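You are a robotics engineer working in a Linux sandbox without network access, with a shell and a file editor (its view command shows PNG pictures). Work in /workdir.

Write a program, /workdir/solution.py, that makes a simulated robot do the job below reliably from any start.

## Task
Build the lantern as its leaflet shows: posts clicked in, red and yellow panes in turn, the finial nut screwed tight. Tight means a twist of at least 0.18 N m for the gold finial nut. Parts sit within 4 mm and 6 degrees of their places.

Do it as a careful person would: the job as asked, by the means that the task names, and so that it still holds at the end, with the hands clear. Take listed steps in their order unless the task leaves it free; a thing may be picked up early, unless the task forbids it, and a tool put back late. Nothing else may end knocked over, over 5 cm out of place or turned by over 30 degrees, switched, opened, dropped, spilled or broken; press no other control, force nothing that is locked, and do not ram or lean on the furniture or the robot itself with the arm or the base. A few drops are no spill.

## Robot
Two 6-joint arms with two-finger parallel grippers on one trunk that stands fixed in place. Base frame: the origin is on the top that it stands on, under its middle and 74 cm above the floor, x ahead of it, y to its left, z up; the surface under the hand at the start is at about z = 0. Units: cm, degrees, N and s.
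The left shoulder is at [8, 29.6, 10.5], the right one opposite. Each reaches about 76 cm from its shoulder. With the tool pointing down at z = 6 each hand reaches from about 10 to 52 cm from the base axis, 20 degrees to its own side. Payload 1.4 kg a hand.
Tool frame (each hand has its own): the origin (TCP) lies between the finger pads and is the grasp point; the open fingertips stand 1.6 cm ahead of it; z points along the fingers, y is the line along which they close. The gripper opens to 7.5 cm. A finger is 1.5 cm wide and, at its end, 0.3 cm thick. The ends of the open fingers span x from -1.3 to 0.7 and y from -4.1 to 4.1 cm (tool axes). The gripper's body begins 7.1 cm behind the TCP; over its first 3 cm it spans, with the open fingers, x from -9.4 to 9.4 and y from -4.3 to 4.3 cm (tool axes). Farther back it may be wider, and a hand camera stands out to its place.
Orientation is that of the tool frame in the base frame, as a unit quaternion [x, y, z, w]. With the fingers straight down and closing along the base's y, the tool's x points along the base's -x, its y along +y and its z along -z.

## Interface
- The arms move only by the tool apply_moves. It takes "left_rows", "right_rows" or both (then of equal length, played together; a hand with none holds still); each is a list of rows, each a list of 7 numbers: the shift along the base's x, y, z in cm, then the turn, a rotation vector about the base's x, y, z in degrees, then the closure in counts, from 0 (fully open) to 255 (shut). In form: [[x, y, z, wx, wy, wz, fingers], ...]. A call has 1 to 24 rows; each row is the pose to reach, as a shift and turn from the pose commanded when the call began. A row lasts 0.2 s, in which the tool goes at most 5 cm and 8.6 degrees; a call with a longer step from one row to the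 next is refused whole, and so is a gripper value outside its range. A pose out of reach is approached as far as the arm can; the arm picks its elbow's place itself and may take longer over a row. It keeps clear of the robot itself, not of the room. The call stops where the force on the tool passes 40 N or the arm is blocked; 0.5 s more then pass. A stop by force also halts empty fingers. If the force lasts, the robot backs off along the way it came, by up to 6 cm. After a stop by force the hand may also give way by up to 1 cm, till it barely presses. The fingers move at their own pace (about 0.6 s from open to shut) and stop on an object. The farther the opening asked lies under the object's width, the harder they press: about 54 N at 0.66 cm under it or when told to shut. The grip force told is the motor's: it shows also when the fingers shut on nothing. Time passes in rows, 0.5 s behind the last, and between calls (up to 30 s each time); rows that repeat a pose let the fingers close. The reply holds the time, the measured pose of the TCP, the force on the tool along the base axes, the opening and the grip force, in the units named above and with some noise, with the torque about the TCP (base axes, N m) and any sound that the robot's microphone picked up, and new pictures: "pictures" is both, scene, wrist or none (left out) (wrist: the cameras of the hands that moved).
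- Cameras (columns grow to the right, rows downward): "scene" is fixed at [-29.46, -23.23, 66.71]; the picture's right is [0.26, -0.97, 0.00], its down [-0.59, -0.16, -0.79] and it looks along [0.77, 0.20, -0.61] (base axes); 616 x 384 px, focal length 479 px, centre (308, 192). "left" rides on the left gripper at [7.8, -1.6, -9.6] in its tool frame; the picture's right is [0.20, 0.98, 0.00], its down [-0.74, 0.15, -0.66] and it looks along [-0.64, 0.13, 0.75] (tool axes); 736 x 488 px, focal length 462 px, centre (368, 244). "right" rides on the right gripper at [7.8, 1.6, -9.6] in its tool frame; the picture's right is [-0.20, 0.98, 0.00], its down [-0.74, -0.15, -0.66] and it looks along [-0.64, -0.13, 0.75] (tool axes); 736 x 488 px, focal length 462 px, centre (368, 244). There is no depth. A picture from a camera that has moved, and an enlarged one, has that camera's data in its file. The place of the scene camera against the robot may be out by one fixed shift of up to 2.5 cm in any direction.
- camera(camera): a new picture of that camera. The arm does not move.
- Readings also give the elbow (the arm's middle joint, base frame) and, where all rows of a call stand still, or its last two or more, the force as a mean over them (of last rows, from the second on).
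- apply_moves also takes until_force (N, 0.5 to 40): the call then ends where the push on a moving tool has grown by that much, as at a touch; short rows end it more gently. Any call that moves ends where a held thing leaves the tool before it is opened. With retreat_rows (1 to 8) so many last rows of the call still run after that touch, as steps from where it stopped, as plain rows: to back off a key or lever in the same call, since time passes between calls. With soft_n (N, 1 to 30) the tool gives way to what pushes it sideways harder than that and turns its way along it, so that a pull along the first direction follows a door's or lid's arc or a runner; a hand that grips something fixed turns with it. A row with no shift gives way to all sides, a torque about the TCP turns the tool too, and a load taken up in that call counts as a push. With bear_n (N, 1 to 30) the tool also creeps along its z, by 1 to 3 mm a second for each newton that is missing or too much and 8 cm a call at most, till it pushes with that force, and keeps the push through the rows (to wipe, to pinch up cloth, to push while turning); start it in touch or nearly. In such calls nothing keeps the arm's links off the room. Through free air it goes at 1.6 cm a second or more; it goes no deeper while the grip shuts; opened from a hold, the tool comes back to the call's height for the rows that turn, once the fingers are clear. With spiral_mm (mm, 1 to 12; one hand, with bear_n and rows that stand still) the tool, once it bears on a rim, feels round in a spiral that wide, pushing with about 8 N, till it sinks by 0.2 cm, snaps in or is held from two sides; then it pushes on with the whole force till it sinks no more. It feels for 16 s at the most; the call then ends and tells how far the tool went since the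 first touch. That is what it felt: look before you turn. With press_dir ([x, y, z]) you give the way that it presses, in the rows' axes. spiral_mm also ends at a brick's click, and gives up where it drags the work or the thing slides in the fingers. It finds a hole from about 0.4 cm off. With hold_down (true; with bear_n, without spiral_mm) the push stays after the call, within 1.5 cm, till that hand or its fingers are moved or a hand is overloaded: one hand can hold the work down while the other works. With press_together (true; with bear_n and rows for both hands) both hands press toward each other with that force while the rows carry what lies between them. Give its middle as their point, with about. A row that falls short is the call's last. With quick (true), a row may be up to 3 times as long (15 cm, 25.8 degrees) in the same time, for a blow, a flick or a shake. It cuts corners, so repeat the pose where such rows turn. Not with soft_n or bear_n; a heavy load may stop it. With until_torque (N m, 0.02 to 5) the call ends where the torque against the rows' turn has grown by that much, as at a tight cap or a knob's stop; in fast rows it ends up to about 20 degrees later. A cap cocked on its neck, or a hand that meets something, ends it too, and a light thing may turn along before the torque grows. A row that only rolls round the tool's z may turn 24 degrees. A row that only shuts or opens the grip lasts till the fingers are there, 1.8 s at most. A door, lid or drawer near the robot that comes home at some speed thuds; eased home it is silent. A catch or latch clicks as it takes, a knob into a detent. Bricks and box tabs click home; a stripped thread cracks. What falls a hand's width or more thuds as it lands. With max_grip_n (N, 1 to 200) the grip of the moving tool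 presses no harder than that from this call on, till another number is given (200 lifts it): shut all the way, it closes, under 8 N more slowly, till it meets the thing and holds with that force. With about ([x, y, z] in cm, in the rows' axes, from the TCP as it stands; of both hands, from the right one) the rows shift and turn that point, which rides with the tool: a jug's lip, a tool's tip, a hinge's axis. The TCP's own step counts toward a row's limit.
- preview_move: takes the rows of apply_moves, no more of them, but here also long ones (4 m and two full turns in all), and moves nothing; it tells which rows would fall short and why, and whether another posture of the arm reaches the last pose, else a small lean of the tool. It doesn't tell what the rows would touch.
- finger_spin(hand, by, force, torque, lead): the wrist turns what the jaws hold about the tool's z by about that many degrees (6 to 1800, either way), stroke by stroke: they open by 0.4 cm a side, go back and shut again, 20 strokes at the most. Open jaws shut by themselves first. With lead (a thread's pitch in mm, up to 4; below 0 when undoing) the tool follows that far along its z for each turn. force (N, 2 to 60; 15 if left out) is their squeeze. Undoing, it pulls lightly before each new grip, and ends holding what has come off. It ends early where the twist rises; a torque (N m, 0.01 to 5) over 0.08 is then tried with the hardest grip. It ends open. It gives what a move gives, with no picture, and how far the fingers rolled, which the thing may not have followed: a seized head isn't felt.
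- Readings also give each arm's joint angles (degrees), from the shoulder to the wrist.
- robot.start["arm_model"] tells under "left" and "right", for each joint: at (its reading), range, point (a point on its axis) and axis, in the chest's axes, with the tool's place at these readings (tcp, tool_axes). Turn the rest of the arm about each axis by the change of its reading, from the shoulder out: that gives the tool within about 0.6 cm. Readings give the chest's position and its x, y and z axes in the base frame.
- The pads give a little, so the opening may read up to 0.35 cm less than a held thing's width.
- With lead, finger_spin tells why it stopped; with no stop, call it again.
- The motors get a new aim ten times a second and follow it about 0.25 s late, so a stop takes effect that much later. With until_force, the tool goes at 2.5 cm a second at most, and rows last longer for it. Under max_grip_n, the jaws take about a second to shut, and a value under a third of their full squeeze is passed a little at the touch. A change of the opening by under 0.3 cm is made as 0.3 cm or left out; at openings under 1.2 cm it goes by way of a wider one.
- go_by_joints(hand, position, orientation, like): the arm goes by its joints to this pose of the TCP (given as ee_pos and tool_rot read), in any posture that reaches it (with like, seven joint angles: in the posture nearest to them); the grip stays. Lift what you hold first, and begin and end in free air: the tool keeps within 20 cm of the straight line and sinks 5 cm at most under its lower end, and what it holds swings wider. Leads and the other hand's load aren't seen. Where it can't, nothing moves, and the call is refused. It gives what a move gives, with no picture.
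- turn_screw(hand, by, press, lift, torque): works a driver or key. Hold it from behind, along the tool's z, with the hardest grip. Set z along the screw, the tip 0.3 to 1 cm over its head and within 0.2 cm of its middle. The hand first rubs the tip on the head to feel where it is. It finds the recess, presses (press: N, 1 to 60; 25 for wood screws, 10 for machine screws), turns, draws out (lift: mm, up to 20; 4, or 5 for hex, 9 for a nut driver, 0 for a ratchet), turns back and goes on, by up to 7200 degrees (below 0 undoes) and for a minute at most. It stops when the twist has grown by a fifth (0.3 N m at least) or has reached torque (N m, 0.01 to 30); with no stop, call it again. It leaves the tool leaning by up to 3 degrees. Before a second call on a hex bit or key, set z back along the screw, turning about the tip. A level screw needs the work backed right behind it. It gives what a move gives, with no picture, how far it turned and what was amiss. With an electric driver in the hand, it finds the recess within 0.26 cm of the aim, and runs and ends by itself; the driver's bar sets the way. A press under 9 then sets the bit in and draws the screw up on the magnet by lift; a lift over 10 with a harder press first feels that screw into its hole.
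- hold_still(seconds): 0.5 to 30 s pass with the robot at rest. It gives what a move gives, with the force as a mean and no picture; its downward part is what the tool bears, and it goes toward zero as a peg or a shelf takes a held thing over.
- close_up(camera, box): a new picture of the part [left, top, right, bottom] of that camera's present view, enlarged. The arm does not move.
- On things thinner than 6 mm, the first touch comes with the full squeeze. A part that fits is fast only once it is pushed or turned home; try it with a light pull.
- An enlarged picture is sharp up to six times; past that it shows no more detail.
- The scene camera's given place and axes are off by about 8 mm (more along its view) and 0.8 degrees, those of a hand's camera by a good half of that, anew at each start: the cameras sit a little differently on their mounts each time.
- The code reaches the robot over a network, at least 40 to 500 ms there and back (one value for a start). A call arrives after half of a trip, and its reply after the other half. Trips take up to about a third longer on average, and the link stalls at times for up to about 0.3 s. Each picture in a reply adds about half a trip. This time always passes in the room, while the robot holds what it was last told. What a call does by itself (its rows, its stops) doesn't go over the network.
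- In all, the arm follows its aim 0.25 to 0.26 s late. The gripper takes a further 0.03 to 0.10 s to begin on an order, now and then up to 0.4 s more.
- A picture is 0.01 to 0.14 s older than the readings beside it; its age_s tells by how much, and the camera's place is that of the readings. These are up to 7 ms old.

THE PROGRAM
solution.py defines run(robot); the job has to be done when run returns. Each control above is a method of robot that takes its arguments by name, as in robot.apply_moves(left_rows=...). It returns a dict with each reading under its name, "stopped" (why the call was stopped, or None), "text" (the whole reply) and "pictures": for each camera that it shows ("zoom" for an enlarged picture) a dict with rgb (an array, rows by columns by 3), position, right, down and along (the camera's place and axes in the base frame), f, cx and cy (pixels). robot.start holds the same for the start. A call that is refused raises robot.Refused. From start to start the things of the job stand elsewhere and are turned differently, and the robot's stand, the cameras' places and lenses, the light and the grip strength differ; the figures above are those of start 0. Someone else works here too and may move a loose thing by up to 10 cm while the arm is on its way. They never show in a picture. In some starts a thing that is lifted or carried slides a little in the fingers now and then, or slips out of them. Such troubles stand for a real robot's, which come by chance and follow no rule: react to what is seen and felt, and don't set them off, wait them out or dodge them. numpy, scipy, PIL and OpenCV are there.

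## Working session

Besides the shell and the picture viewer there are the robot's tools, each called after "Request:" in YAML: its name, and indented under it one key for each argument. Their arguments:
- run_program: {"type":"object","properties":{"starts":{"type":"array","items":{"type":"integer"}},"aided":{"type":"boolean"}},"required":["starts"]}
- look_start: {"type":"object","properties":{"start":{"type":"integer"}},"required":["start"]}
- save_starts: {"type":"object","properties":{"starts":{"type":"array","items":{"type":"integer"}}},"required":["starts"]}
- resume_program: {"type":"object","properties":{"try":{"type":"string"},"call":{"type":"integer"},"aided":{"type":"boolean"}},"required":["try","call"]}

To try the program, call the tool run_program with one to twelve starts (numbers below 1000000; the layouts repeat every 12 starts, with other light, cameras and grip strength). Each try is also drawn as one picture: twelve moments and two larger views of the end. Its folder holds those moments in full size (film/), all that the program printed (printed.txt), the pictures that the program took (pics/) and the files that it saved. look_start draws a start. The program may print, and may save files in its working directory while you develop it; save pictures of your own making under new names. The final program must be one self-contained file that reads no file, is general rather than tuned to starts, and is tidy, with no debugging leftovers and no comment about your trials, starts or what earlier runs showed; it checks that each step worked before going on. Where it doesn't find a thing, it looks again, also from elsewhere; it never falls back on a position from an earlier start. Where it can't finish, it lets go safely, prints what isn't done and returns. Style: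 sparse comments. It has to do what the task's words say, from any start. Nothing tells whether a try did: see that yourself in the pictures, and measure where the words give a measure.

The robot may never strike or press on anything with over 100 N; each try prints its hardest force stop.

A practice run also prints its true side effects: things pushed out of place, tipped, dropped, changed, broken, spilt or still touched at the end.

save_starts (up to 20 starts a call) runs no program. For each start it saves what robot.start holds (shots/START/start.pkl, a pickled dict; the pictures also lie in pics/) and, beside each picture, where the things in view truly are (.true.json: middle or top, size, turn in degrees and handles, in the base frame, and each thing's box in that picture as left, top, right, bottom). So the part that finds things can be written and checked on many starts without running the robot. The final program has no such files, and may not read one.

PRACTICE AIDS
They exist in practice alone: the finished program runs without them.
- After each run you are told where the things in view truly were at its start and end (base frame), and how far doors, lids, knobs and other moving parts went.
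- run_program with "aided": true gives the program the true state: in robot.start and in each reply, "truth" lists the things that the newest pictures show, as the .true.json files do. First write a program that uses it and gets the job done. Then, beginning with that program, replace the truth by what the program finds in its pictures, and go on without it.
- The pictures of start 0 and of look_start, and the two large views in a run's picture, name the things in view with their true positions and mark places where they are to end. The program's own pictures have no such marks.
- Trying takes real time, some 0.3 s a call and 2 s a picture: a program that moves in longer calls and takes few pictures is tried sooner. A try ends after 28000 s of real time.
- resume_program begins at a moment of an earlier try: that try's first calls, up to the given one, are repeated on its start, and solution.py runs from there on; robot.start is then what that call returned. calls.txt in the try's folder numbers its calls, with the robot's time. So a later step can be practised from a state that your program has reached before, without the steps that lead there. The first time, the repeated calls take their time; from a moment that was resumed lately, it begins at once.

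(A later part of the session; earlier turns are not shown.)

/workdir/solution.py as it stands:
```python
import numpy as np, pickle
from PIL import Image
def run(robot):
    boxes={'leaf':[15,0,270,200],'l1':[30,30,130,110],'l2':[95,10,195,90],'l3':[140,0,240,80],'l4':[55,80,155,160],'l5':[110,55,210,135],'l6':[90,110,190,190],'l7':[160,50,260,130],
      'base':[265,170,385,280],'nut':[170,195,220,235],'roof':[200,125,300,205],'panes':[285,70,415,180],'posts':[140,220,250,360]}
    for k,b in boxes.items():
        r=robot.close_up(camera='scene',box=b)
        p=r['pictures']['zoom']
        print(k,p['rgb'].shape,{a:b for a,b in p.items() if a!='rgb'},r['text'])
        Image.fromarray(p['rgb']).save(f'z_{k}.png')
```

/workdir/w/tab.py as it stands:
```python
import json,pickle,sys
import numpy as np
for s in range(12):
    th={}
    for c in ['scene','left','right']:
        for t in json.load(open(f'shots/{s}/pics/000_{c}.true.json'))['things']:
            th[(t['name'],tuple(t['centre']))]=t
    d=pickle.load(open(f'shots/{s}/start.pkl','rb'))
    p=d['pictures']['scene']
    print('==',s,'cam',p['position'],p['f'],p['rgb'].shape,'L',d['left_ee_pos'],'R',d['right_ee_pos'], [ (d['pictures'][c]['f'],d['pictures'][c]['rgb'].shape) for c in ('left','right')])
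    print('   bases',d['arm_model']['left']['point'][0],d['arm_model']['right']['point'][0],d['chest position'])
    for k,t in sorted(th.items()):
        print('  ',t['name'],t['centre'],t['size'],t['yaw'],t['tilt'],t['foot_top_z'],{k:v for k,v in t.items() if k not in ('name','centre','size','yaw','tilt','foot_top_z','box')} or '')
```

```bash
cd /workdir; ls -R runs/003_start4 | head -80; cat runs/003_start4/calls.txt; cat > w/mont.py <<'E'
import sys
from PIL import Image, ImageDraw
out=sys.argv[1]; cols=int(sys.argv[2]); sc=float(sys.argv[3]); fs=sys.argv[4:]
ims=[Image.open(f).convert('RGB') for f in fs]
w=int(max(i.width for i in ims)*sc); h=int(max(i.height for i in ims)*sc)
rows=(len(ims)+cols-1)//cols
m=Image.new('RGB',(w*cols,h*rows))
for k,i in enumerate(ims):
    j=i.resize((int(i.width*sc),int(i.height*sc)),Image.LANCZOS)
    ImageDraw.Draw(j).text((3,3),fs[k].split('/')[-1],fill=(0,255,255))
    m.paste(j,((k%cols)*w,(k//cols)*h))
m.save(out)
E
R=$(dirname $(find runs/003_start4 -name z_l1.png)); python3 w/mont.py w/a.png 3 1 $R/z_leaf.png $R/z_l?.png;  python3 w/mont.py w/b.png 3 1 $R/z_{base,nut,roof,panes,posts}.png
```

```text
runs/003_start4:
calls.txt
film
film.png
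pics
printed.txt
solution.py
z_base.png
z_l1.png
z_l2.png
z_l3.png
z_l4.png
z_l5.png
z_l6.png
z_l7.png
z_leaf.png
z_nut.png
z_panes.png
z_posts.png
z_roof.png

runs/003_start4/film:
00_0s.png
01_0s.png
02_0s.png
03_5s.png
04_5s.png
05_5s.png
06_5s.png
07_5s.png
08_5s.png
09_6s.png
10_6s.png
11_6s.png

runs/003_start4/pics:
000_left.json
000_left.png
000_right.json
000_right.png
000_scene.json
000_scene.png
001_zoom.json
001_zoom.png
002_zoom.json
002_zoom.png
003_zoom.json
003_zoom.png
004_zoom.json
004_zoom.png
005_zoom.json
005_zoom.png
006_zoom.json
006_zoom.png
007_zoom.json
007_zoom.png
008_zoom.json
008_zoom.png
009_zoom.json
009_zoom.png
010_zoom.json
010_zoom.png
011_zoom.json
011_zoom.png
012_zoom.json
012_zoom.png
014_zoom.json
014_zoom.png
1 0.1 s close_up
2 0.5 s close_up
3 1.0 s close_up
4 1.5 s close_up
5 1.9 s close_up
6 2.3 s close_up
7 2.7 s close_up
8 3.2 s close_up
9 3.6 s close_up
10 4.1 s close_up
11 4.7 s close_up
12 5.1 s close_up
13 5.7 s close_up
```

View /workdir/w/a.png

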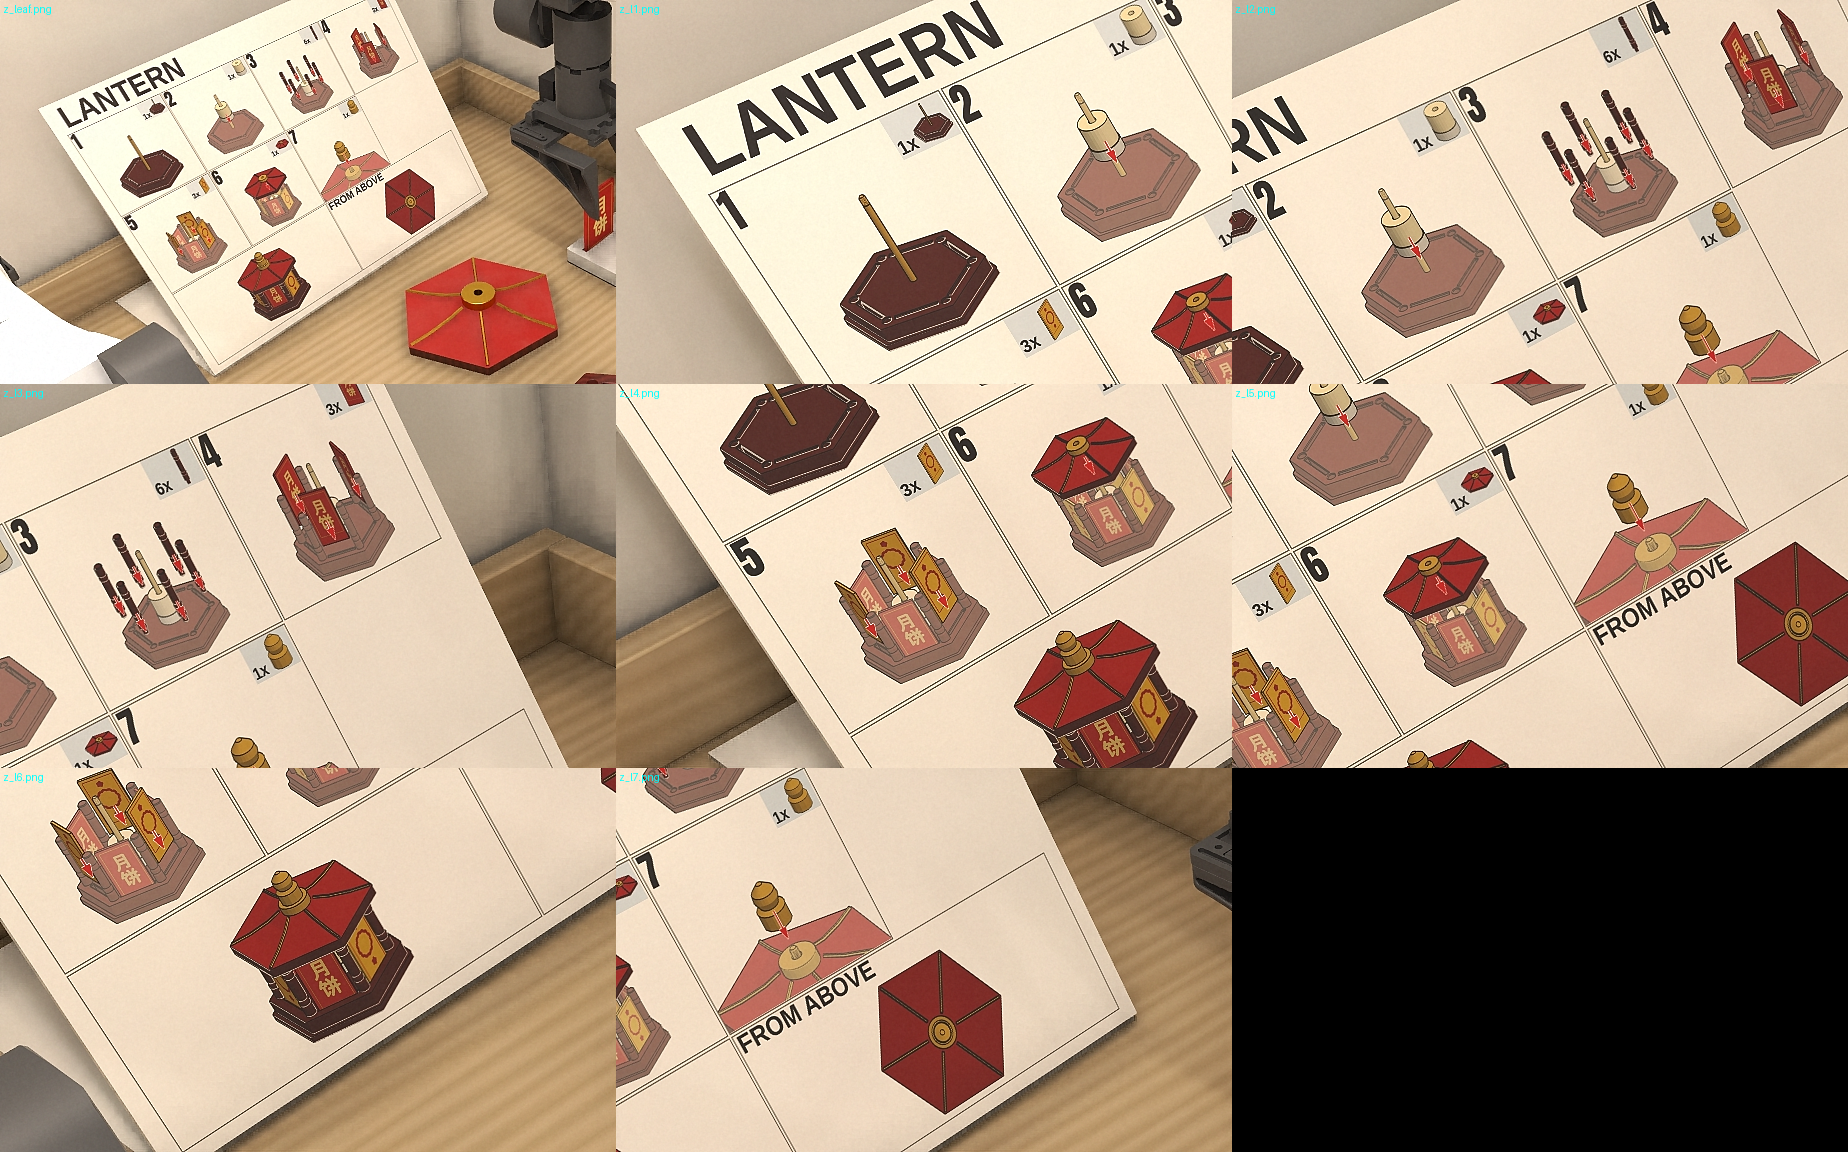

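View /workdir/w/b.png

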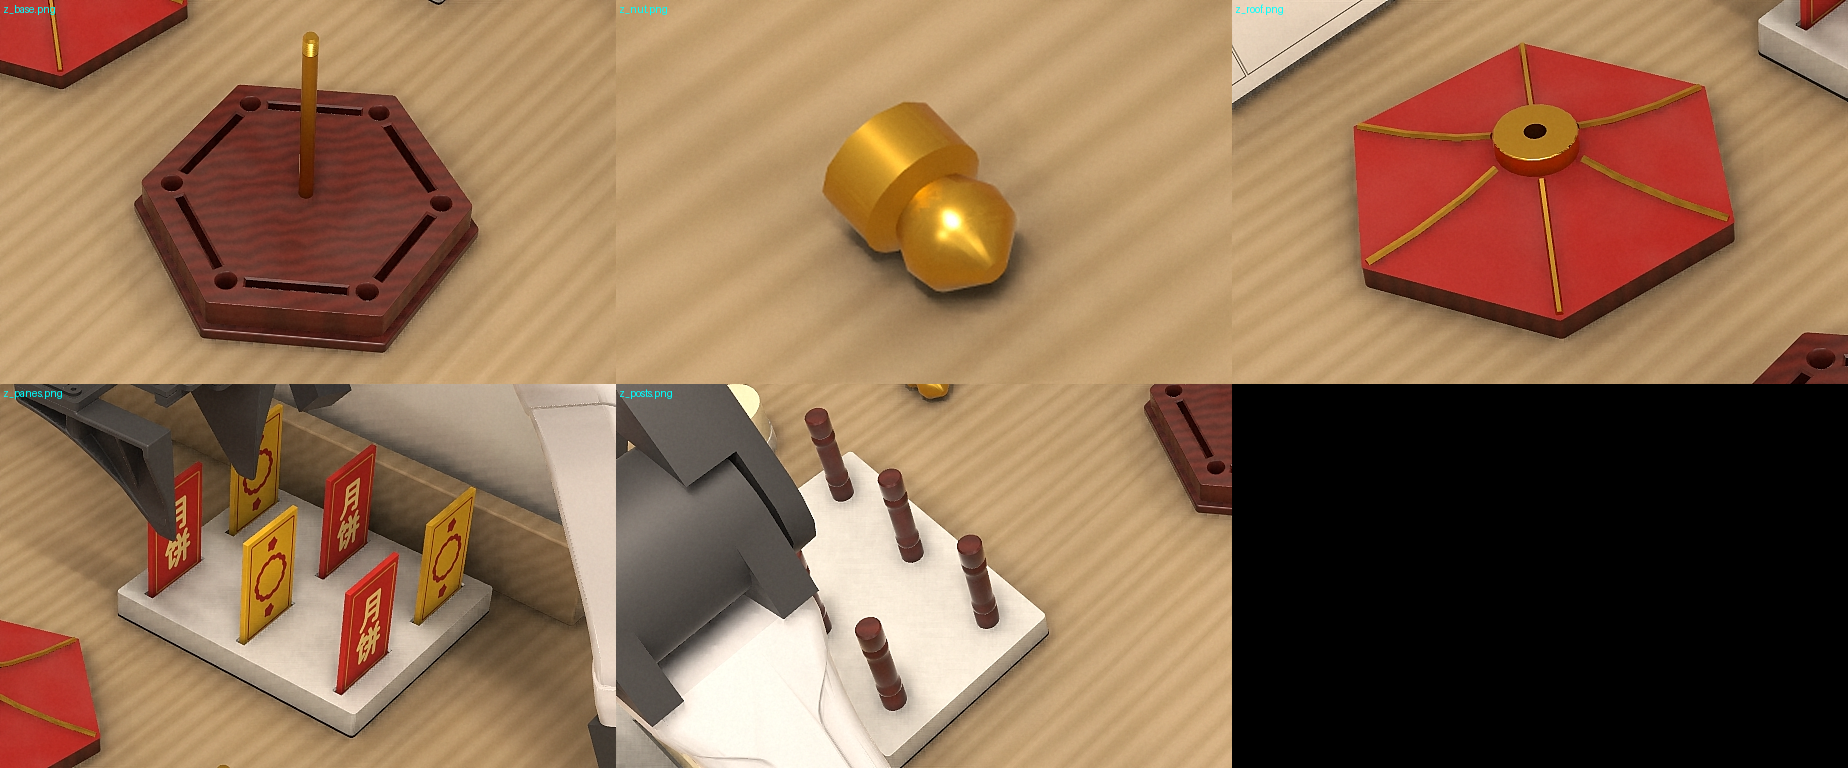

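View /workdir/runs/003_start4/film.png

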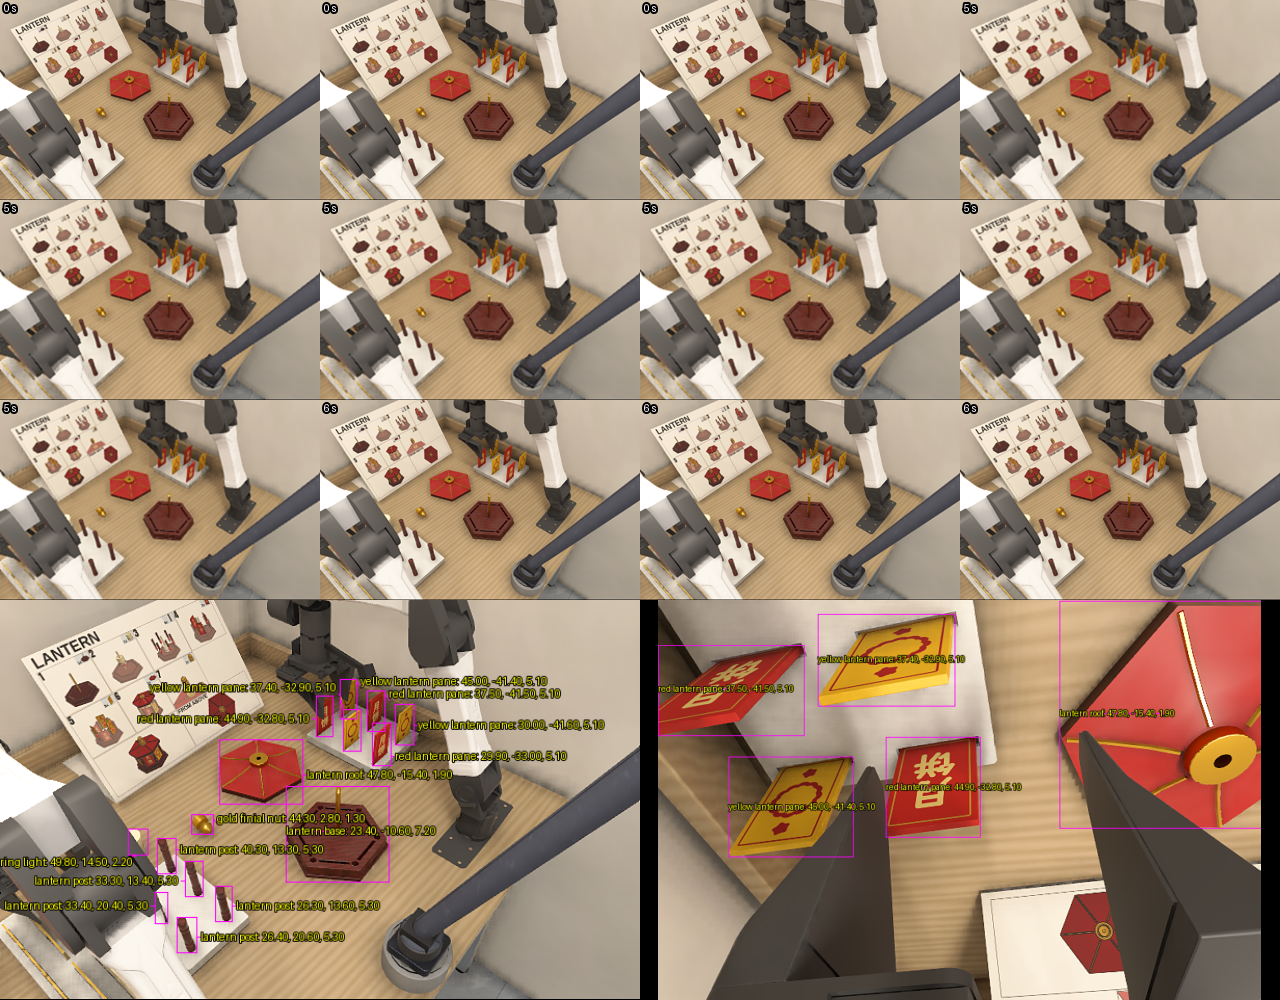

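```bash
cd /workdir
cat > w/kin.py <<'E'
import numpy as np,pickle
from scipy.spatial.transform import Rotation as Rot
class Arm:
    def __init__(s,m,chest):
        k=[0,1,3,4,5,6]
        s.at=np.radians(m['at'])[k]; s.rng=np.radians(m['range'])[k]
        s.pt=np.array(m['point'])[k]+chest; s.ax=np.array(m['axis'])[k]; s.ax/=np.linalg.norm(s.ax,axis=1)[:,None]
        s.T0=np.eye(4); s.T0[:3,:3]=Rot.from_matrix(np.array(m['tool_axes']).T).as_matrix(); s.T0[:3,3]=np.array(m['tcp'])+chest
    def fk(s,q,full=False):
        R=np.eye(3);t=np.zeros(3);P=[];A=[]
        for i in range(6):
            P.append(R@s.pt[i]+t);A.append(R@s.ax[i])
            r=Rot.from_rotvec(s.ax[i]*(q[i]-s.at[i])).as_matrix()
            t=t+R@(s.pt[i]-r@s.pt[i]);R=R@r
        T=np.eye(4);T[:3,:3]=R@s.T0[:3,:3];T[:3,3]=R@s.T0[:3,3]+t
        return (T,np.array(P),np.array(A)) if full else T
    def ik(s,T,q=None):
        q=s.at.copy() if q is None else q.copy()
        for it in range(60):
            F,P,A=s.fk(q,True)
            e=np.r_[T[:3,3]-F[:3,3],20*Rot.from_matrix(T[:3,:3]@F[:3,:3].T).as_rotvec()]
            if np.linalg.norm(e)<0.01: break
            J=np.vstack([np.cross(A,F[:3,3]-P).T,20*A.T])
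            d=np.linalg.solve(J.T@J+0.5*np.eye(6),J.T@e); d*=min(1,0.4/np.abs(d).max())
            q+=d
        return q,np.linalg.norm(e)
if __name__=='__main__':
    d=pickle.load(open('shots/4/start.pkl','rb'))
    a=Arm(d['arm_model']['right'],np.array(d['chest position']))
    q0=np.radians([0,0,90,0,90,0]); T,P,A=a.fk(q0,True); print(np.round(T,3),np.round(P,2),np.round(A,3),sep='\n')
    D=np.diag([-1.,1,-1])
    for roll in (0,90):
      for lean in (0,10,20,30,45):
        print('roll',roll,'lean',lean)
        for z in (2,6,10,12,14,16,18,20,22):
            s=''
            for r in range(6,72,2):
                T=np.eye(4);T[:3,:3]=Rot.from_euler('y',-lean,degrees=True).as_matrix()@Rot.from_euler('z',roll,degrees=True).as_matrix()@D;T[:3,3]=[6+r,-30,z]
                q,e=a.ik(T)
                ok=e<0.05 and (q>a.rng[:,0]).all() and (q<a.rng[:,1]).all()
                if ok: s+=f'{r} '
            s=s.split(); print('   z',z,(s[0],s[-1]) if s else '',end='')
        print()
E
python3 w/kin.py
```

```text
[[ -0.      0.      1.     56.53 ]
 [  0.      1.     -0.    -30.014]
 [ -1.      0.     -0.     38.494]
 [  0.      0.      0.      1.   ]]
[[  6.   -30.01   6.41]
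 [  8.   -30.01  10.5 ]
 [  8.   -30.01  36.91]
 [ 32.5  -30.01  42.9 ]
 [ 39.91 -30.01  46.85]
 [ 43.43 -30.01  42.9 ]]
[[ 0.  0.  1.]
 [ 0.  1.  0.]
 [ 0.  1. -0.]
 [ 0.  1. -0.]
 [-0.  0. -1.]
 [ 1. -0. -0.]]
roll 0 lean 0
   z 2 ('6', '46')   z 6 ('6', '44')   z 10 ('6', '40')   z 12 ('6', '38')   z 14 ('10', '36')   z 16 ('14', '32')   z 18 ('22', '22')   z 20    z 22 
roll 0 lean 10
   z 2 ('6', '50')   z 6 ('6', '48')   z 10 ('6', '46')   z 12 ('6', '44')   z 14 ('8', '44')   z 16 ('10', '40')   z 18 ('12', '38')   z 20 ('16', '34')   z 22 
roll 0 lean 20
   z 2 ('6', '54')   z 6 ('6', '52')   z 10 ('6', '52')   z 12 ('6', '50')   z 14 ('6', '48')   z 16 ('8', '48')   z 18 ('10', '46')   z 20 ('12', '44')   z 22 ('14', '40')
roll 0 lean 30
   z 2 ('6', '58')   z 6 ('6', '58')   z 10 ('6', '56')   z 12 ('6', '54')   z 14 ('6', '54')   z 16 ('6', '52')   z 18 ('8', '50')   z 20 ('8', '50')   z 22 ('10', '48')
roll 0 lean 45
   z 2 ('14', '66')   z 6 ('10', '64')   z 10 ('8', '62')   z 12 ('6', '62')   z 14 ('6', '60')   z 16 ('6', '60')   z 18 ('6', '58')   z 20 ('6', '58')   z 22 ('6', '56')
roll 90 lean 0
   z 2 ('6', '50')   z 6 ('6', '48')   z 10 ('8', '44')   z 12 ('10', '42')   z 14 ('12', '40')   z 16 ('16', '36')   z 18 ('26', '26')   z 20    z 22 
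roll 90 lean 10
   z 2 ('6', '54')   z 6 ('6', '54')   z 10 ('8', '50')   z 12 ('8', '50')   z 14 ('10', '48')   z 16 ('12', '46')   z 18 ('16', '44')   z 20 ('18', '40')   z 22 ('26', '34')
roll 90 lean 20
   z 2 ('6', '58')   z 6 ('6', '58')   z 10 ('8', '56')   z 12 ('10', '54')   z 14 ('10', '54')   z 16 ('12', '52')   z 18 ('12', '50')   z 20 ('14', '48')   z 22 ('16', '46')
roll 90 lean 30
   z 2 ('6', '64')   z 6 ('8', '62')   z 10 ('10', '60')   z 12 ('10', '60')   z 14 ('12', '58')   z 16 ('12', '58')   z 18 ('12', '56')   z 20 ('14', '54')   z 22 ('14', '54')
roll 90 lean 45
   z 2 ('6', '68')   z 6 ('12', '68')   z 10 ('12', '66')   z 12 ('14', '66')   z 14 ('14', '66')   z 16 ('14', '64')   z 18 ('14', '64')   z 20 ('14', '62')   z 22 ('14', '60')
```

```bash
cd /workdir; cat > w/base0.py <<'E'
import numpy as np, pickle, time
from scipy.spatial.transform import Rotation as Rot
LOG=[]
def rot(ax,deg): return Rot.from_euler(ax,deg,degrees=True).as_matrix()
DOWN=np.diag([-1.,1,-1])
def pose(p,R):
    T=np.eye(4);T[:3,:3]=R;T[:3,3]=p;return T
def tool(p,head=0,lean=0,side=0,roll=0):
    return pose(p,rot('z',head)@rot('y',-lean)@rot('x',side)@rot('z',roll)@DOWN)
class H:
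    def __init__(s,robot,n):
        s.r=robot;s.n=n;s.last=robot.start;s.cmd=s.meas();s.g=0
    def meas(s):
        return pose(s.last[s.n+'_ee_pos'],Rot.from_quat(s.last[s.n+'_tool_rot']).as_matrix())
    def rows(s,Ts,**kw):
        rows=[[*map(float,T[:3,3]-s.cmd[:3,3]),*map(float,Rot.from_matrix(T[:3,:3]@s.cmd[:3,:3].T).as_rotvec(degrees=True)),s.g] for T in Ts]
        r=s.r.apply_moves(**{s.n+'_rows':rows},**kw);s.last=r;s.cmd=Ts[-1].copy();log(r,s)
        return r
    def go(s,T,step=3.,ang=6.,hold=0,**kw):
        A=s.cmd;w=Rot.from_matrix(T[:3,:3]@A[:3,:3].T).as_rotvec()
        n=int(max(1,np.ceil(np.linalg.norm(T[:3,3]-A[:3,3])/step),np.ceil(np.degrees(np.linalg.norm(w))/ang)))
        Ts=[pose(A[:3,3]+(T[:3,3]-A[:3,3])*k/n,Rot.from_rotvec(w*k/n).as_matrix()@A[:3,:3]) for k in range(1,n+1)]+[T]*hold
        for i in range(0,len(Ts),24):
            r=s.rows(Ts[i:i+24],**kw)
            if r['stopped']: print('STOP',r['stopped']);break
        return r
    def err(s):
        M=s.meas();return np.round(np.r_[(M[:3,3]-s.cmd[:3,3])*10,Rot.from_matrix(M[:3,:3]@s.cmd[:3,:3].T).as_rotvec(degrees=True)],2)
def log(r,h=None,tag=''):
    d={k:v for k,v in r.items() if k!='pictures'}
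    d['pictures']={c:{a:b for a,b in p.items()} for c,p in r.get('pictures',{}).items()}
    d['tag']=tag
    if h is not None: d['cmd']=h.cmd.copy();d['hand']=h.n
    LOG.append(d)
def dump(): pickle.dump(LOG,open('log.pkl','wb'))
E
cat w/base0.py > solution.py; cat >> solution.py <<'E'
def run(robot):
    t0=time.time()
    L=H(robot,'left');R=H(robot,'right')
    def pic(h,tag,box=None):
        r=robot.camera(camera=h.n) if box is None else robot.close_up(camera=h.n,box=box)
        log(r,h,tag);print(tag,list(r.keys()),r['text'][:200])
    def go(h,T,**k):
        r=h.go(T,**k);print(h.n,np.round(T[:3,3],1),h.err(),r[h.n+'_joint angles'],r[h.n+'_contact_force'],round(time.time()-t0,1),r['time'])
    try:
        go(R,tool([38,-30,22],lean=20)); print(R.last['text'])
        go(L,tool([38,28,22],lean=20))
        go(R,tool([40,-30,36],lean=30,side=-41,roll=90));pic(R,'sr1')
        go(R,tool([40,-15,36],head=25,lean=30,side=-41,roll=90));pic(R,'sr2')
        go(R,tool([32,-22,30],head=25,lean=20,side=-30,roll=90));pic(R,'sr3')
        go(L,tool([40,15,36],head=-25,lean=30,side=41,roll=-90));pic(L,'sl1')
        go(L,tool([36,26,24],lean=20))
        go(R,tool([27,-16,24],head=35,lean=20,roll=0));pic(R,'b0')
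        go(R,tool([23,-19,16],head=50,lean=0,roll=0));pic(R,'b1')
        pic(R,'b1z',[200,0,568,244])
        for d in [1,1,1,1,1,-1,-1,-1,-1,-1,-1,-1,-1,1,1,1,1,1]:
            T=R.cmd.copy();T[0,3]+=d*.1;go(R,T)
        for d in [1,1,1,1,1,-1,-1,-1,-1,-1,-1,-1,-1,1,1,1,1,1]:
            T=R.cmd.copy();T[1,3]+=d*.1;go(R,T)
        for d in [1,1,1,1,1,-1,-1,-1,-1,-1,-1,-1,-1,1,1,1,1,1]:
            T=R.cmd.copy();T[2,3]+=d*.1;go(R,T)
        print(robot.preview_move(right_rows=[[0,0,10,0,0,0,0]])['text'])
        r=robot.hold_still(seconds=2);print(r['text'])
    finally: dump()
E
```

```text
(no output)
```

Request:
run_program:
  starts: [4]
  aided: true

```text
start 4: the program ran to its end; ended at 75 s after 72 calls; force stops 0; side effects: none; picture: runs/004_start4/film.png
truly, at the start (base frame, cm): lantern base middle [23.4, -10.6, 7.2], turned 94.0 degrees; red lantern pane middle [29.9, -33.0, 5.1], turned -89.0 degrees; yellow lantern pane middle [30.0, -41.6, 5.1], turned -89.0 degrees; red lantern pane middle [37.5, -41.5, 5.1], turned -89.0 degrees; yellow lantern pane middle [37.4, -32.9, 5.1], turned -89.0 degrees; red lantern pane middle [44.9, -32.8, 5.1], turned -89.0 degrees; yellow lantern pane middle [45.0, -41.4, 5.1], turned -89.0 degrees; ring light middle [49.8, 14.5, 2.2], turned -154.0 degrees; lantern roof middle [47.8, -15.4, 1.9], turned -100.0 degrees; lantern post middle [26.4, 20.6, 5.3], turned -91.0 degrees; lantern post middle [26.3, 13.6, 5.3], turned -91.0 degrees; lantern post middle [33.4, 20.4, 5.3], turned -91.0 degrees; lantern post middle [33.3, 13.4, 5.3], turned -91.0 degrees; lantern post middle [40.4, 20.3, 5.3], turned -91.0 degrees; lantern post middle [40.3, 13.3, 5.3], turned -91.0 degrees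; gold finial nut middle [44.3, 2.8, 1.3], turned 176.0 degrees
truly, at the end (base frame, cm): lantern base middle [23.4, -10.6, 7.2], turned 94.0 degrees; red lantern pane middle [30.1, -33.0, 5.1], turned -89.0 degrees; red lantern pane middle [37.5, -41.5, 5.1], turned -89.0 degrees; yellow lantern pane middle [37.4, -32.9, 5.1], turned -89.0 degrees; red lantern pane middle [44.9, -32.8, 5.1], turned -89.0 degrees; yellow lantern pane middle [45.0, -41.4, 5.1], turned -89.0 degrees; ring light middle [49.8, 14.5, 2.2], turned -154.0 degrees; lantern roof middle [47.8, -15.4, 1.9], turned -100.0 degrees; lantern post middle [33.3, 13.4, 5.3], turned -91.0 degrees; lantern post middle [40.4, 20.3, 5.3], turned -91.0 degrees; lantern post middle [40.3, 13.3, 5.3], turned -91.0 degrees; gold finial nut middle [44.3, 2.8, 1.3], turned 176.0 degrees; long gold divider middle [38.5, 36.9, 1.8], turned 0.0 degrees; divider holder middle [38.5, 32.7, 0.7], turned -90.0 degrees; short gold divider middle [46.0, 33.4, 1.8], turned 0.0 degrees; short gold divider middle [46.0, 29.9, 1.8], turned 0.0 degrees
] [-15.6, -15.3, 0.0, 145.3, 50.2, 55.6, 12.6] [-1.0, 0.0, 0.3] 40.0 62.1
right [ 23.2 -18.8  16.2] [ -16.9   -49.6  -119.4    33.98   15.15  -75.95] [-15.7, -15.3, 0.0, 145.4, 50.2, 55.6, 12.6] [0.9, 0.2, 1.4] 40.5 63.0
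right [ 23.2 -18.8  16.1] [ -17.    -49.2  -119.7    33.98   15.15  -75.83] [-15.6, -15.2, 0.0, 145.6, 49.9, 55.6, 12.7] [-1.1, -0.7, 0.8] 40.9 64.0
right [ 23.2 -18.8  16. ] [ -16.9   -49.5  -119.6    33.93   15.27  -75.84] [-15.6, -14.9, 0.0, 145.6, 49.6, 55.6, 12.6] [0.7, 0.3, 1.6] 41.4 64.9
right [ 23.2 -18.8  15.9] [ -17.3   -49.   -119.8    33.93   15.27  -75.72] [-15.5, -14.9, 0.0, 145.9, 49.3, 55.6, 12.7] [-0.2, -0.5, 1.7] 41.8 65.8
right [ 23.2 -18.8  15.8] [ -16.7   -49.5  -120.1    33.93   15.27  -75.84] [-15.6, -14.6, 0.0, 146.0, 48.9, 55.6, 12.7] [-0.9, 0.0, 1.7] 42.5 66.7
right [ 23.2 -18.8  15.7] [ -16.7   -49.6  -119.6    33.93   15.27  -75.95] [-15.7, -14.4, 0.0, 146.0, 48.9, 55.6, 12.7] [-0.3, -1.3, 6.0] 42.9 67.7
right [ 23.2 -18.8  15.8] [ -16.7   -49.7  -120.4    33.93   15.27  -75.95] [-15.7, -14.4, 0.0, 146.0, 48.9, 55.6, 12.7] [-1.3, 0.2, 3.6] 43.4 68.6
right [ 23.2 -18.8  15.9] [ -16.6   -49.7  -121.2    33.93   15.27  -75.95] [-15.7, -14.4, 0.0, 146.0, 49.0, 55.6, 12.7] [-1.1, 0.3, -0.4] 43.8 69.5
right [ 23.2 -18.8  16. ] [ -16.6   -50.6  -122.     33.93   15.27  -76.06] [-15.9, -14.4, 0.0, 146.0, 49.0, 55.6, 12.6] [0.9, 0.7, -2.1] 44.3 70.4
right [ 23.2 -18.8  16.1] [ -16.5   -50.   -122.2    33.98   15.15  -75.95] [-15.7, -14.6, 0.0, 145.9, 49.1, 55.6, 12.6] [0.0, 0.1, -0.8] 44.8 71.4
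right [ 23.2 -18.8  16.2] [ -16.4   -49.8  -122.2    33.98   15.15  -75.83] [-15.7, -14.8, 0.0, 145.7, 49.4, 55.6, 12.6] [-0.1, -1.0, -1.6] 45.4 72.3
every row is in reach
time: 75.3
left_ee_pos: [34.19, 36.73, 12.31]
left_tool_rot: [-0.617, 0.677, -0.355, 0.184]
left_contact_force: [1.1, -0.1, -0.2]
left_mean force: [0.12, 0.2, 0.09]
left_ft_torque: [0.03, 0.04, -0.02]
left_width: 7.5
left_finger_force: 0.0
left_joint angles: [-41.0, -14.3, 0.0, 133.5, 33.4, 50.0, 53.9]
left_elbow: [2.59, 27.0, 36.1]
right_ee_pos: [21.57, -23.79, 3.99]
right_tool_rot: [0.234, 0.926, 0.296, 0.006]
right_contact_force: [-0.1, -0.2, -1.1]
right_mean force: [-0.2, -0.17, -1.53]
right_ft_torque: [0.01, -0.04, 0.0]
right_width: 7.5
right_finger_force: 0.2
right_joint angles: [-15.7, -14.8, 0.0, 145.6, 49.4, 55.6, 12.6]
right_elbow: [1.41, -28.71, 35.99]
chest position: [-0.0, -0.01, 10.5]
chest axes: [[1.0, 0.0, 0.0], [0.0, 1.0, 0.0], [0.0, 0.0, 1.0]]
```

```bash
cd /workdir; head -c 5000 runs/004_start4/printed.txt
```

```text
right [ 38. -30.  22.] [-2.    0.6  -1.2   0.02  0.44 -0.11] [0.1, 5.4, 0.0, 76.9, 78.2, 90.0, 0.1] [4.1, 0.4, 2.2] 0.8 1.4
time: 1.4
left_ee_pos: [39.85, 29.69, 13.24]
left_tool_rot: [-0.002, 1.0, -0.004, 0.002]
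left_contact_force: [0.8, -0.2, 0.3]
left_ft_torque: [0.04, 0.0, 0.04]
left_width: 7.5
left_finger_force: 0.0
left_joint angles: [0.3, 24.9, 0.0, 72.4, 82.5, 89.6, 0.5]
left_elbow: [19.08, 29.91, 34.4]
right_ee_pos: [37.8, -29.94, 21.88]
right_tool_rot: [0.001, 0.986, 0.0, 0.17]
right_contact_force: [4.1, 0.4, 2.2]
right_ft_torque: [0.01, 0.01, -0.04]
right_width: 7.5
right_finger_force: 0.1
right_joint angles: [0.1, 5.4, 0.0, 76.9, 78.2, 90.0, 0.1]
right_elbow: [10.51, -29.99, 36.82]
right joints allow a turn about the tool's z of: [120.0, -120.0]
chest position: [-0.0, -0.01, 10.5]
chest axes: [[1.0, 0.0, 0.0], [0.0, 1.0, 0.0], [0.0, 0.0, 1.0]]
left [38. 28. 22.] [ 0.1   1.1  -2.   -0.19  0.55 -0.27] [3.4, 5.8, 0.0, 76.7, 78.0, 90.8, 3.0] [0.2, -0.4, -2.5] 1.6 3.0
right [ 40. -30.  36.] [ -17.5     0.7  -119.3    54.62  -20.66  -53.24] [5.4, 11.4, 0.0, 64.7, 87.4, 98.2, -7.9] [-4.0, 0.3, -3.8] 2.3 4.3
sr1 ['stopped', 'text', 'taken', 'truth', 'pictures'] taken
right [ 40. -15.  36.] [ -16.    -49.4  -120.5    59.23    0.16  -60.68] [22.3, 15.2, 0.0, 60.1, 88.0, 98.2, -7.8] [1.4, 1.2, 1.6] 4.0 6.5
sr2 ['stopped', 'text', 'taken', 'truth', 'pictures'] taken
right [ 32. -22.  30.] [ -17.    -49.4  -120.9    43.21    9.75  -72.2 ] [9.1, -1.2, 0.0, 92.6, 82.9, 86.8, -23.6] [3.6, 0.6, 3.0] 5.7 8.5
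sr3 ['stopped', 'text', 'taken', 'truth', 'pictures'] taken
left [40. 15. 36.] [ -15.9   105.4  -114.    -59.54   -8.39   69.65] [14.3, 11.9, 0.0, 63.1, 87.4, 101.4, -5.2] [-2.3, 0.6, -2.4] 7.3 10.4
sl1 ['stopped', 'text', 'taken', 'truth', 'pictures'] taken
left [36. 26. 24.] [ -18.    107.6  -116.8   -58.3    -8.1    69.69] [-41.0, -14.2, 0.0, 133.4, 33.5, 50.1, 53.8] [1.4, 0.7, 0.7] 10.3 15.2
right [ 27. -16.  24.] [ -17.5   -51.1  -121.8    55.54   19.39  -59.97] [-16.5, -34.4, 0.0, 146.8, 42.3, 42.4, 35.1] [1.2, -1.1, 1.7] 12.5 18.9
b0 ['stopped', 'text', 'taken', 'truth', 'pictures'] taken
right [ 23. -19.  16.] [ -16.2   -50.2  -121.1    34.01   15.17  -76.2 ] [-16.7, -14.8, 0.0, 146.0, 49.8, 55.5, 11.8] [-0.1, -0.4, 2.2] 14.2 21.0
b1 ['stopped', 'text', 'taken', 'truth', 'pictures'] taken
b1z ['stopped', 'text', '2.00 times; it has an f, cx and cy of its own', 'truth', 'pictures'] 2.00 times; it has an f, cx and cy of its own
right [ 23.1 -19.   16. ] [ -17.6   -50.5  -121.5    33.96   15.28  -76.31] [-16.9, -14.6, 0.0, 146.0, 49.8, 55.5, 11.6] [-1.9, 1.8, -0.2] 16.6 22.6
right [ 23.2 -19.   16. ] [ -17.9   -50.5  -121.1    33.96   15.28  -76.2 ] [-16.7, -14.6, 0.0, 145.8, 49.8, 55.5, 11.6] [-2.1, 0.8, -0.8] 17.2 23.6
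right [ 23.3 -19.   16. ] [ -18.2   -49.8  -120.6    34.09   15.2   -75.82] [-16.4, -14.5, 0.0, 145.6, 49.8, 55.5, 11.7] [-2.4, 0.0, -0.5] 17.7 24.5
right [ 23.4 -19.   16. ] [ -18.4   -49.4  -121.1    33.93   15.27  -75.72] [-16.2, -14.3, 0.0, 145.6, 49.5, 55.5, 11.9] [-2.9, 0.2, -0.6] 18.3 25.6
right [ 23.5 -19.   16. ] [ -18.2   -49.4  -121.3    34.09   15.2   -75.82] [-16.1, -14.0, 0.0, 145.4, 49.3, 55.5, 12.1] [-1.8, 0.2, 0.5] 18.8 26.6
right [ 23.4 -19.   16. ] [ -17.1   -49.4  -121.2    33.93   15.27  -75.84] [-16.1, -14.0, 0.0, 145.4, 49.3, 55.5, 12.1] [-1.9, -0.4, -0.2] 19.5 27.5
right [ 23.3 -19.   16. ] [ -16.3   -49.8  -120.7    34.03   15.04  -75.95] [-16.3, -14.2, 0.0, 145.4, 49.4, 55.5, 12.0] [1.8, -1.2, -0.4] 20.0 28.4
right [ 23.2 -19.   16. ] [ -15.6   -49.7  -121.     33.98   15.15  -76.06] [-16.3, -14.2, 0.0, 145.5, 49.4, 55.5, 12.0] [1.8, -1.2, 0.0] 20.5 29.4
right [ 23.1 -19.   16. ] [ -15.8   -49.9  -120.6    33.98   15.15  -76.06] [-16.4, -14.6, 0.0, 145.7, 49.7, 55.5, 12.0] [1.7, -0.4, -0.5] 21.1 30.3
right [ 23. -19.  16.] [ -15.2   -50.4  -121.     34.01   15.17  -76.2 ] [-16.6, -14.6, 0.0, 145.8, 49.7, 55.5, 11.8] [1.7, -0.4, 0.0] 21.6 31.3
right [ 22.9 -19.   16. ] [ -15.3   -49.9  -120.4    34.01   15.17  -76.2 ] [-16.7, -14.9, 0.0, 145.8, 49.9, 55.5, 11.8] [2.6, -0.6, -0.1] 22.1 32.3
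right [ 22.8 -19.   16. ] [ -15.2   -49.7  -120.8    34.01   15.17  -76.2 ] [-16.7, -15.1, 0.0, 146.1, 49.9, 55.6, 11.7] [3.5, 0.2, -0.7] 22.8 33.2
right [ 22.7 -19.   16. ] [ -14.8   -49.8  -120.2    34.01   15.17  -76.2 ] [-16.7, -15.4, 0.0, 146.2, 50.2, 55.6, 11.7] [2.7, -0.8, -0.9] 23.4 34.2
right [ 22.8 -19.   16. ] [ -16.6   -49.3  -120.6    33.98   15.15  -76.06] [-16.5, -15.5, 0.0, 146.3, 50.1, 55.5, 11.7] [1.4, -1.0, 0.7] 23.9 35.1
right [ 22.9 -19.   16. ] [ -17.2   -49.   -120.2    34.03   15.04  -75.95] [-16.5, -15.4, 0.0, 146.1, 50.1, 55.5, 11.8] [-1.9, 0.5, 0.2] 24.4 36.1
right [ 23. -19.  16.] [ -17.    -48.8  -119.9    33.98   15.15  -75.83] [-16.2, -15.2, 0.0, 145.9, 50.1, 55.5, 11.9] [-3.2, -0.3, -0.6] 25.0 37.0
right [ 23.1 -19.   16. ] [ -17.4   -48.3  -120.7    33.93   15.27  -75.72] [-16.0, -14.9, 0.0, 145.9, 49.8, 55.5, 12.1] [-2.4, -0.2, 0.5] 25.5 38.0
r
```

```bash
cd /workdir; python3 -c "
import pickle,numpy as np
L=pickle.load(open('runs/004_start4/log.pkl','rb'))
for i in (2,3,4,8):
    print(i,L[i]['tag'],L[i]['stopped']); print('\n'.join(l for l in L[i]['text'].split('\n') if not l.startswith(('left_','chest'))));print([k for k in L[i]])
"; python3 w/mont.py w/a.png 3 0.8 runs/004_start4/pics/0[0-9][1-9]*png runs/004_start4/pics/0[1-9]0*png; ls runs/004_start4/pics
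```

```text
2  None
time: 4.3
right_ee_pos: [38.25, -29.93, 24.07]
right_tool_rot: [-0.104, 0.982, -0.074, 0.142]
right_contact_force: [-4.0, 0.3, -3.8]
right_ft_torque: [0.03, -0.04, 0.0]
right_width: 7.5
right_finger_force: 0.1
right_joint angles: [5.4, 11.4, 0.0, 64.7, 87.4, 98.2, -7.9]
right_elbow: [13.22, -29.3, 36.4]
right hand out of reach, approached as far as the arm can: row 3 (row 3: joint 4 at its end (1 is at the shoulder); short by 0.4 cm and 2.0 degrees)
right joints allow a turn about the tool's z of: [130.0, -110.0]
['stopped', 'text', 'time', 'left_ee_pos', 'left_tool_rot', 'left_contact_force', 'left_ft_torque', 'left_width', 'left_finger_force', 'left_joint angles', 'left_elbow', 'right_ee_pos', 'right_tool_rot', 'right_contact_force', 'right_ft_torque', 'right_width', 'right_finger_force', 'right_joint angles', 'right_elbow', 'right hand out of reach, approached as far as the arm can', "right joints allow a turn about the tool's z of", 'chest position', 'chest axes', 'truth', 'pictures', 'tag', 'cmd', 'hand']
3 sr1 None
taken
['stopped', 'text', 'taken', 'truth', 'pictures', 'tag', 'cmd', 'hand']
4  None
time: 6.5
right_ee_pos: [38.4, -19.94, 23.95]
right_tool_rot: [-0.246, 0.956, -0.052, 0.152]
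right_contact_force: [1.4, 1.2, 1.6]
right_ft_torque: [0.02, 0.03, -0.02]
right_width: 7.5
right_finger_force: 0.0
right_joint angles: [22.3, 15.2, 0.0, 60.1, 88.0, 98.2, -7.8]
right_elbow: [14.31, -26.59, 36.01]
right hand out of reach, approached as far as the arm can: row 4 (row 4: joint 4 at its end (1 is at the shoulder); short by 2.0 cm and 3.0 degrees)
right joints allow a turn about the tool's z of: [130.0, -110.0]
['stopped', 'text', 'time', 'left_ee_pos', 'left_tool_rot', 'left_contact_force', 'left_ft_torque', 'left_width', 'left_finger_force', 'left_joint angles', 'left_elbow', 'right_ee_pos', 'right_tool_rot', 'right_contact_force', 'right_ft_torque', 'right_width', 'right_finger_force', 'right_joint angles', 'right_elbow', 'right hand out of reach, approached as far as the arm can', "right joints allow a turn about the tool's z of", 'chest position', 'chest axes', 'truth', 'pictures', 'tag', 'cmd', 'hand']
8  None
time: 10.4
left hand out of reach, approached as far as the arm can: row 4 (row 4: joint 4 at its end (1 is at the shoulder); short by 0.6 cm and 3.0 degrees)
right_ee_pos: [30.3, -26.97, 17.89]
right_tool_rot: [-0.282, 0.958, 0.021, 0.053]
right_contact_force: [2.8, 0.7, 2.4]
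right_ft_torque: [-0.03, 0.04, -0.03]
right_width: 7.5
right_finger_force: 0.2
right_joint angles: [9.1, -1.2, 0.0, 92.7, 82.8, 86.9, -23.6]
right_elbow: [7.4, -29.8, 36.91]
left joints allow a turn about the tool's z of: [110.0, -130.0]
['stopped', 'text', 'time', 'left_ee_pos', 'left_tool_rot', 'left_contact_force', 'left_ft_torque', 'left_width', 'left_finger_force', 'left_joint angles', 'left_elbow', 'left hand out of reach, approached as far as the arm can', 'right_ee_pos', 'right_tool_rot', 'right_contact_force', 'right_ft_torque', 'right_width', 'right_finger_force', 'right_joint angles', 'right_elbow', "left joints allow a turn about the tool's z of", 'chest position', 'chest axes', 'truth', 'pictures', 'tag', 'cmd', 'hand']
000_left.json
000_left.png
000_right.json
000_right.png
000_scene.json
000_scene.png
004_right.json
004_right.png
007_right.json
007_right.png
009_right.json
009_right.png
011_left.json
011_left.png
015_right.json
015_right.png
018_right.json
018_right.png
019_zoom.json
019_zoom.pngTraceback (most recent call last):
  File "/workdir/w/mont.py", line 4, in <module>
    ims=[Image.open(f).convert('RGB') for f in fs]
         ~~~~~~~~~~^^^
    fp = builtins.open(filename, "rb")
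FileNotFoundError: [Errno 2] No such file or directory: 'runs/004_start4/pics/0[1-9]0*png'
```

```bash
cd /workdir; python3 - <<'E'
k=open('w/kin.py').read().split("if __name__")[0]
b=open('w/base0.py').read()
b=b.replace("class H:",k+"class H:")
b=b.replace("s.g=0\n","s.g=0\n        s.arm=Arm(robot.start['arm_model'][n],np.array(robot.start['chest position']))\n",1)
b=b.replace("        return r\n    def go(","""        if r['stopped'] or 'out of reach' in r['text']:
            print('SHORT',r['stopped'],[l for l in r['text'].split('\\n') if 'reach' in l]);s.cmd=s.meas()
        return r
    def q(s): return np.radians(s.last[s.n+'_joint angles'])[[0,1,3,4,5,6]]
    def goj(s,T,hold=0,**kw):
        q0,_=s.arm.ik(s.cmd,s.q());q1,e=s.arm.ik(T,q0)
        if e>.05 or (q1<s.arm.rng[:,0]+.02).any() or (q1>s.arm.rng[:,1]-.02).any():
            print('UNREACH',np.round(np.degrees(q1)),e);return None
        n=1
        while True:
            Ts=[s.arm.fk(q0+(q1-q0)*k/n) for k in range(n+1)]
            if all(np.linalg.norm(a[:3,3]-b[:3,3])<3.5 and Rot.from_matrix(a[:3,:3]@b[:3,:3].T).magnitude()<np.radians(7) for a,b in zip(Ts,Ts[1:])):break
            n+=1
        Ts=Ts[1:]+[Ts[-1]]*hold
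        for i in range(0,len(Ts),24): r=s.rows(Ts[i:i+24],**kw)
        return r
    def go(""")
open('w/base0.py','w').write(b)
E
cat w/base0.py > solution.py; cat >> solution.py <<'E'
def run(robot):
    t0=time.time()
    L=H(robot,'left');R=H(robot,'right')
    def pic(h,tag,box=None,cam=None):
        r=robot.camera(camera=cam or h.n) if box is None else robot.close_up(camera=cam or h.n,box=box)
        log(r,h,tag);LOG[-1]['meas']=h.meas();LOG[-1]['q']=h.q()
    def go(h,T,**k):
        r=h.goj(T,**k)
        if r: print(h.n,np.round(T[:3,3],1),h.err(),r[h.n+'_joint angles'],r[h.n+'_contact_force'],round(time.time()-t0,1),r['time'])
    try:
        go(R,tool([38,-30,22],lean=25))
        go(L,tool([38,28,22],lean=25))
        go(R,tool([40,-36,36],head=10,lean=35,side=-41,roll=90));pic(R,'sr1')
        go(R,tool([40,-20,36],head=35,lean=35,side=-41,roll=90));pic(R,'sr2')
        go(R,tool([30,-22,28],head=35,lean=20,side=-35,roll=90));pic(R,'sr3')
        go(R,tool([36,-30,24],lean=25))
        go(L,tool([40,20,36],head=-35,lean=35,side=41,roll=-90));pic(L,'sl1')
        go(L,tool([36,26,24],lean=25))
        go(R,tool([25,-16,24],head=40,lean=20,roll=0));pic(R,'b0')
        go(R,tool([21,-19,16],head=50,lean=2,roll=0));pic(R,'b1')
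        pic(R,'b1z',[200,0,568,244])
        go(R,tool([22,-16,17],head=50,lean=8,roll=60));pic(R,'b2')
        pic(R,'b2z',[200,0,568,244])
        go(R,tool([26,-19,17],head=35,lean=8,roll=-50));pic(R,'b3')
        go(R,tool([36,-30,24],lean=25))
        go(R,tool([44,-14,16],head=25,lean=20,roll=0));pic(R,'roof')
        go(R,tool([36,-30,24],lean=25))
        go(R,tool([38,-36,16],head=-10,lean=8,roll=70));pic(R,'panes')
        go(R,tool([36,-30,24],lean=25))
        go(L,tool([38,17,15],head=-20,lean=8,roll=0));pic(L,'posts')
        go(L,tool([45,3,14],head=-35,lean=30,roll=0));pic(L,'nut');pic(L,'nutz',[245,0,491,163])
        go(L,tool([50,14,14],head=-20,lean=25,roll=0));pic(L,'ring');pic(L,'ringz',[245,0,491,163])
        go(L,tool([36,26,24],lean=25))
        # look at the right hand from the left camera
        go(R,tool([32,-14,22],head=30,lean=20,roll=-30))
        go(L,tool([30,12,26],head=-70,lean=50,roll=0));pic(L,'hand1')
        LOG[-1]['other']=R.meas()
        go(R,tool([32,-14,22],head=30,lean=20,roll=60));pic(L,'hand2')
        LOG[-1]['other']=R.meas()
        R.g=255;R.rows([R.cmd]*4);pic(L,'hand3');LOG[-1]['other']=R.meas();pic(R,'shut')
        pic(R,'scene',cam='scene')
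    finally: dump()
E
cat > w/dumpl.py <<'E'
import pickle,sys,os,glob
from PIL import Image
d=sys.argv[1]
L=pickle.load(open(d+'/log.pkl','rb'))
os.makedirs(d+'/t',exist_ok=True)
for i,e in enumerate(L):
    for c,p in e['pictures'].items():
        if 'rgb' in p: Image.fromarray(p['rgb']).save(f"{d}/t/{e['tag'] or i}.png");print(e['tag'] or i,end=' ')
E
```

```text
(no output)
```

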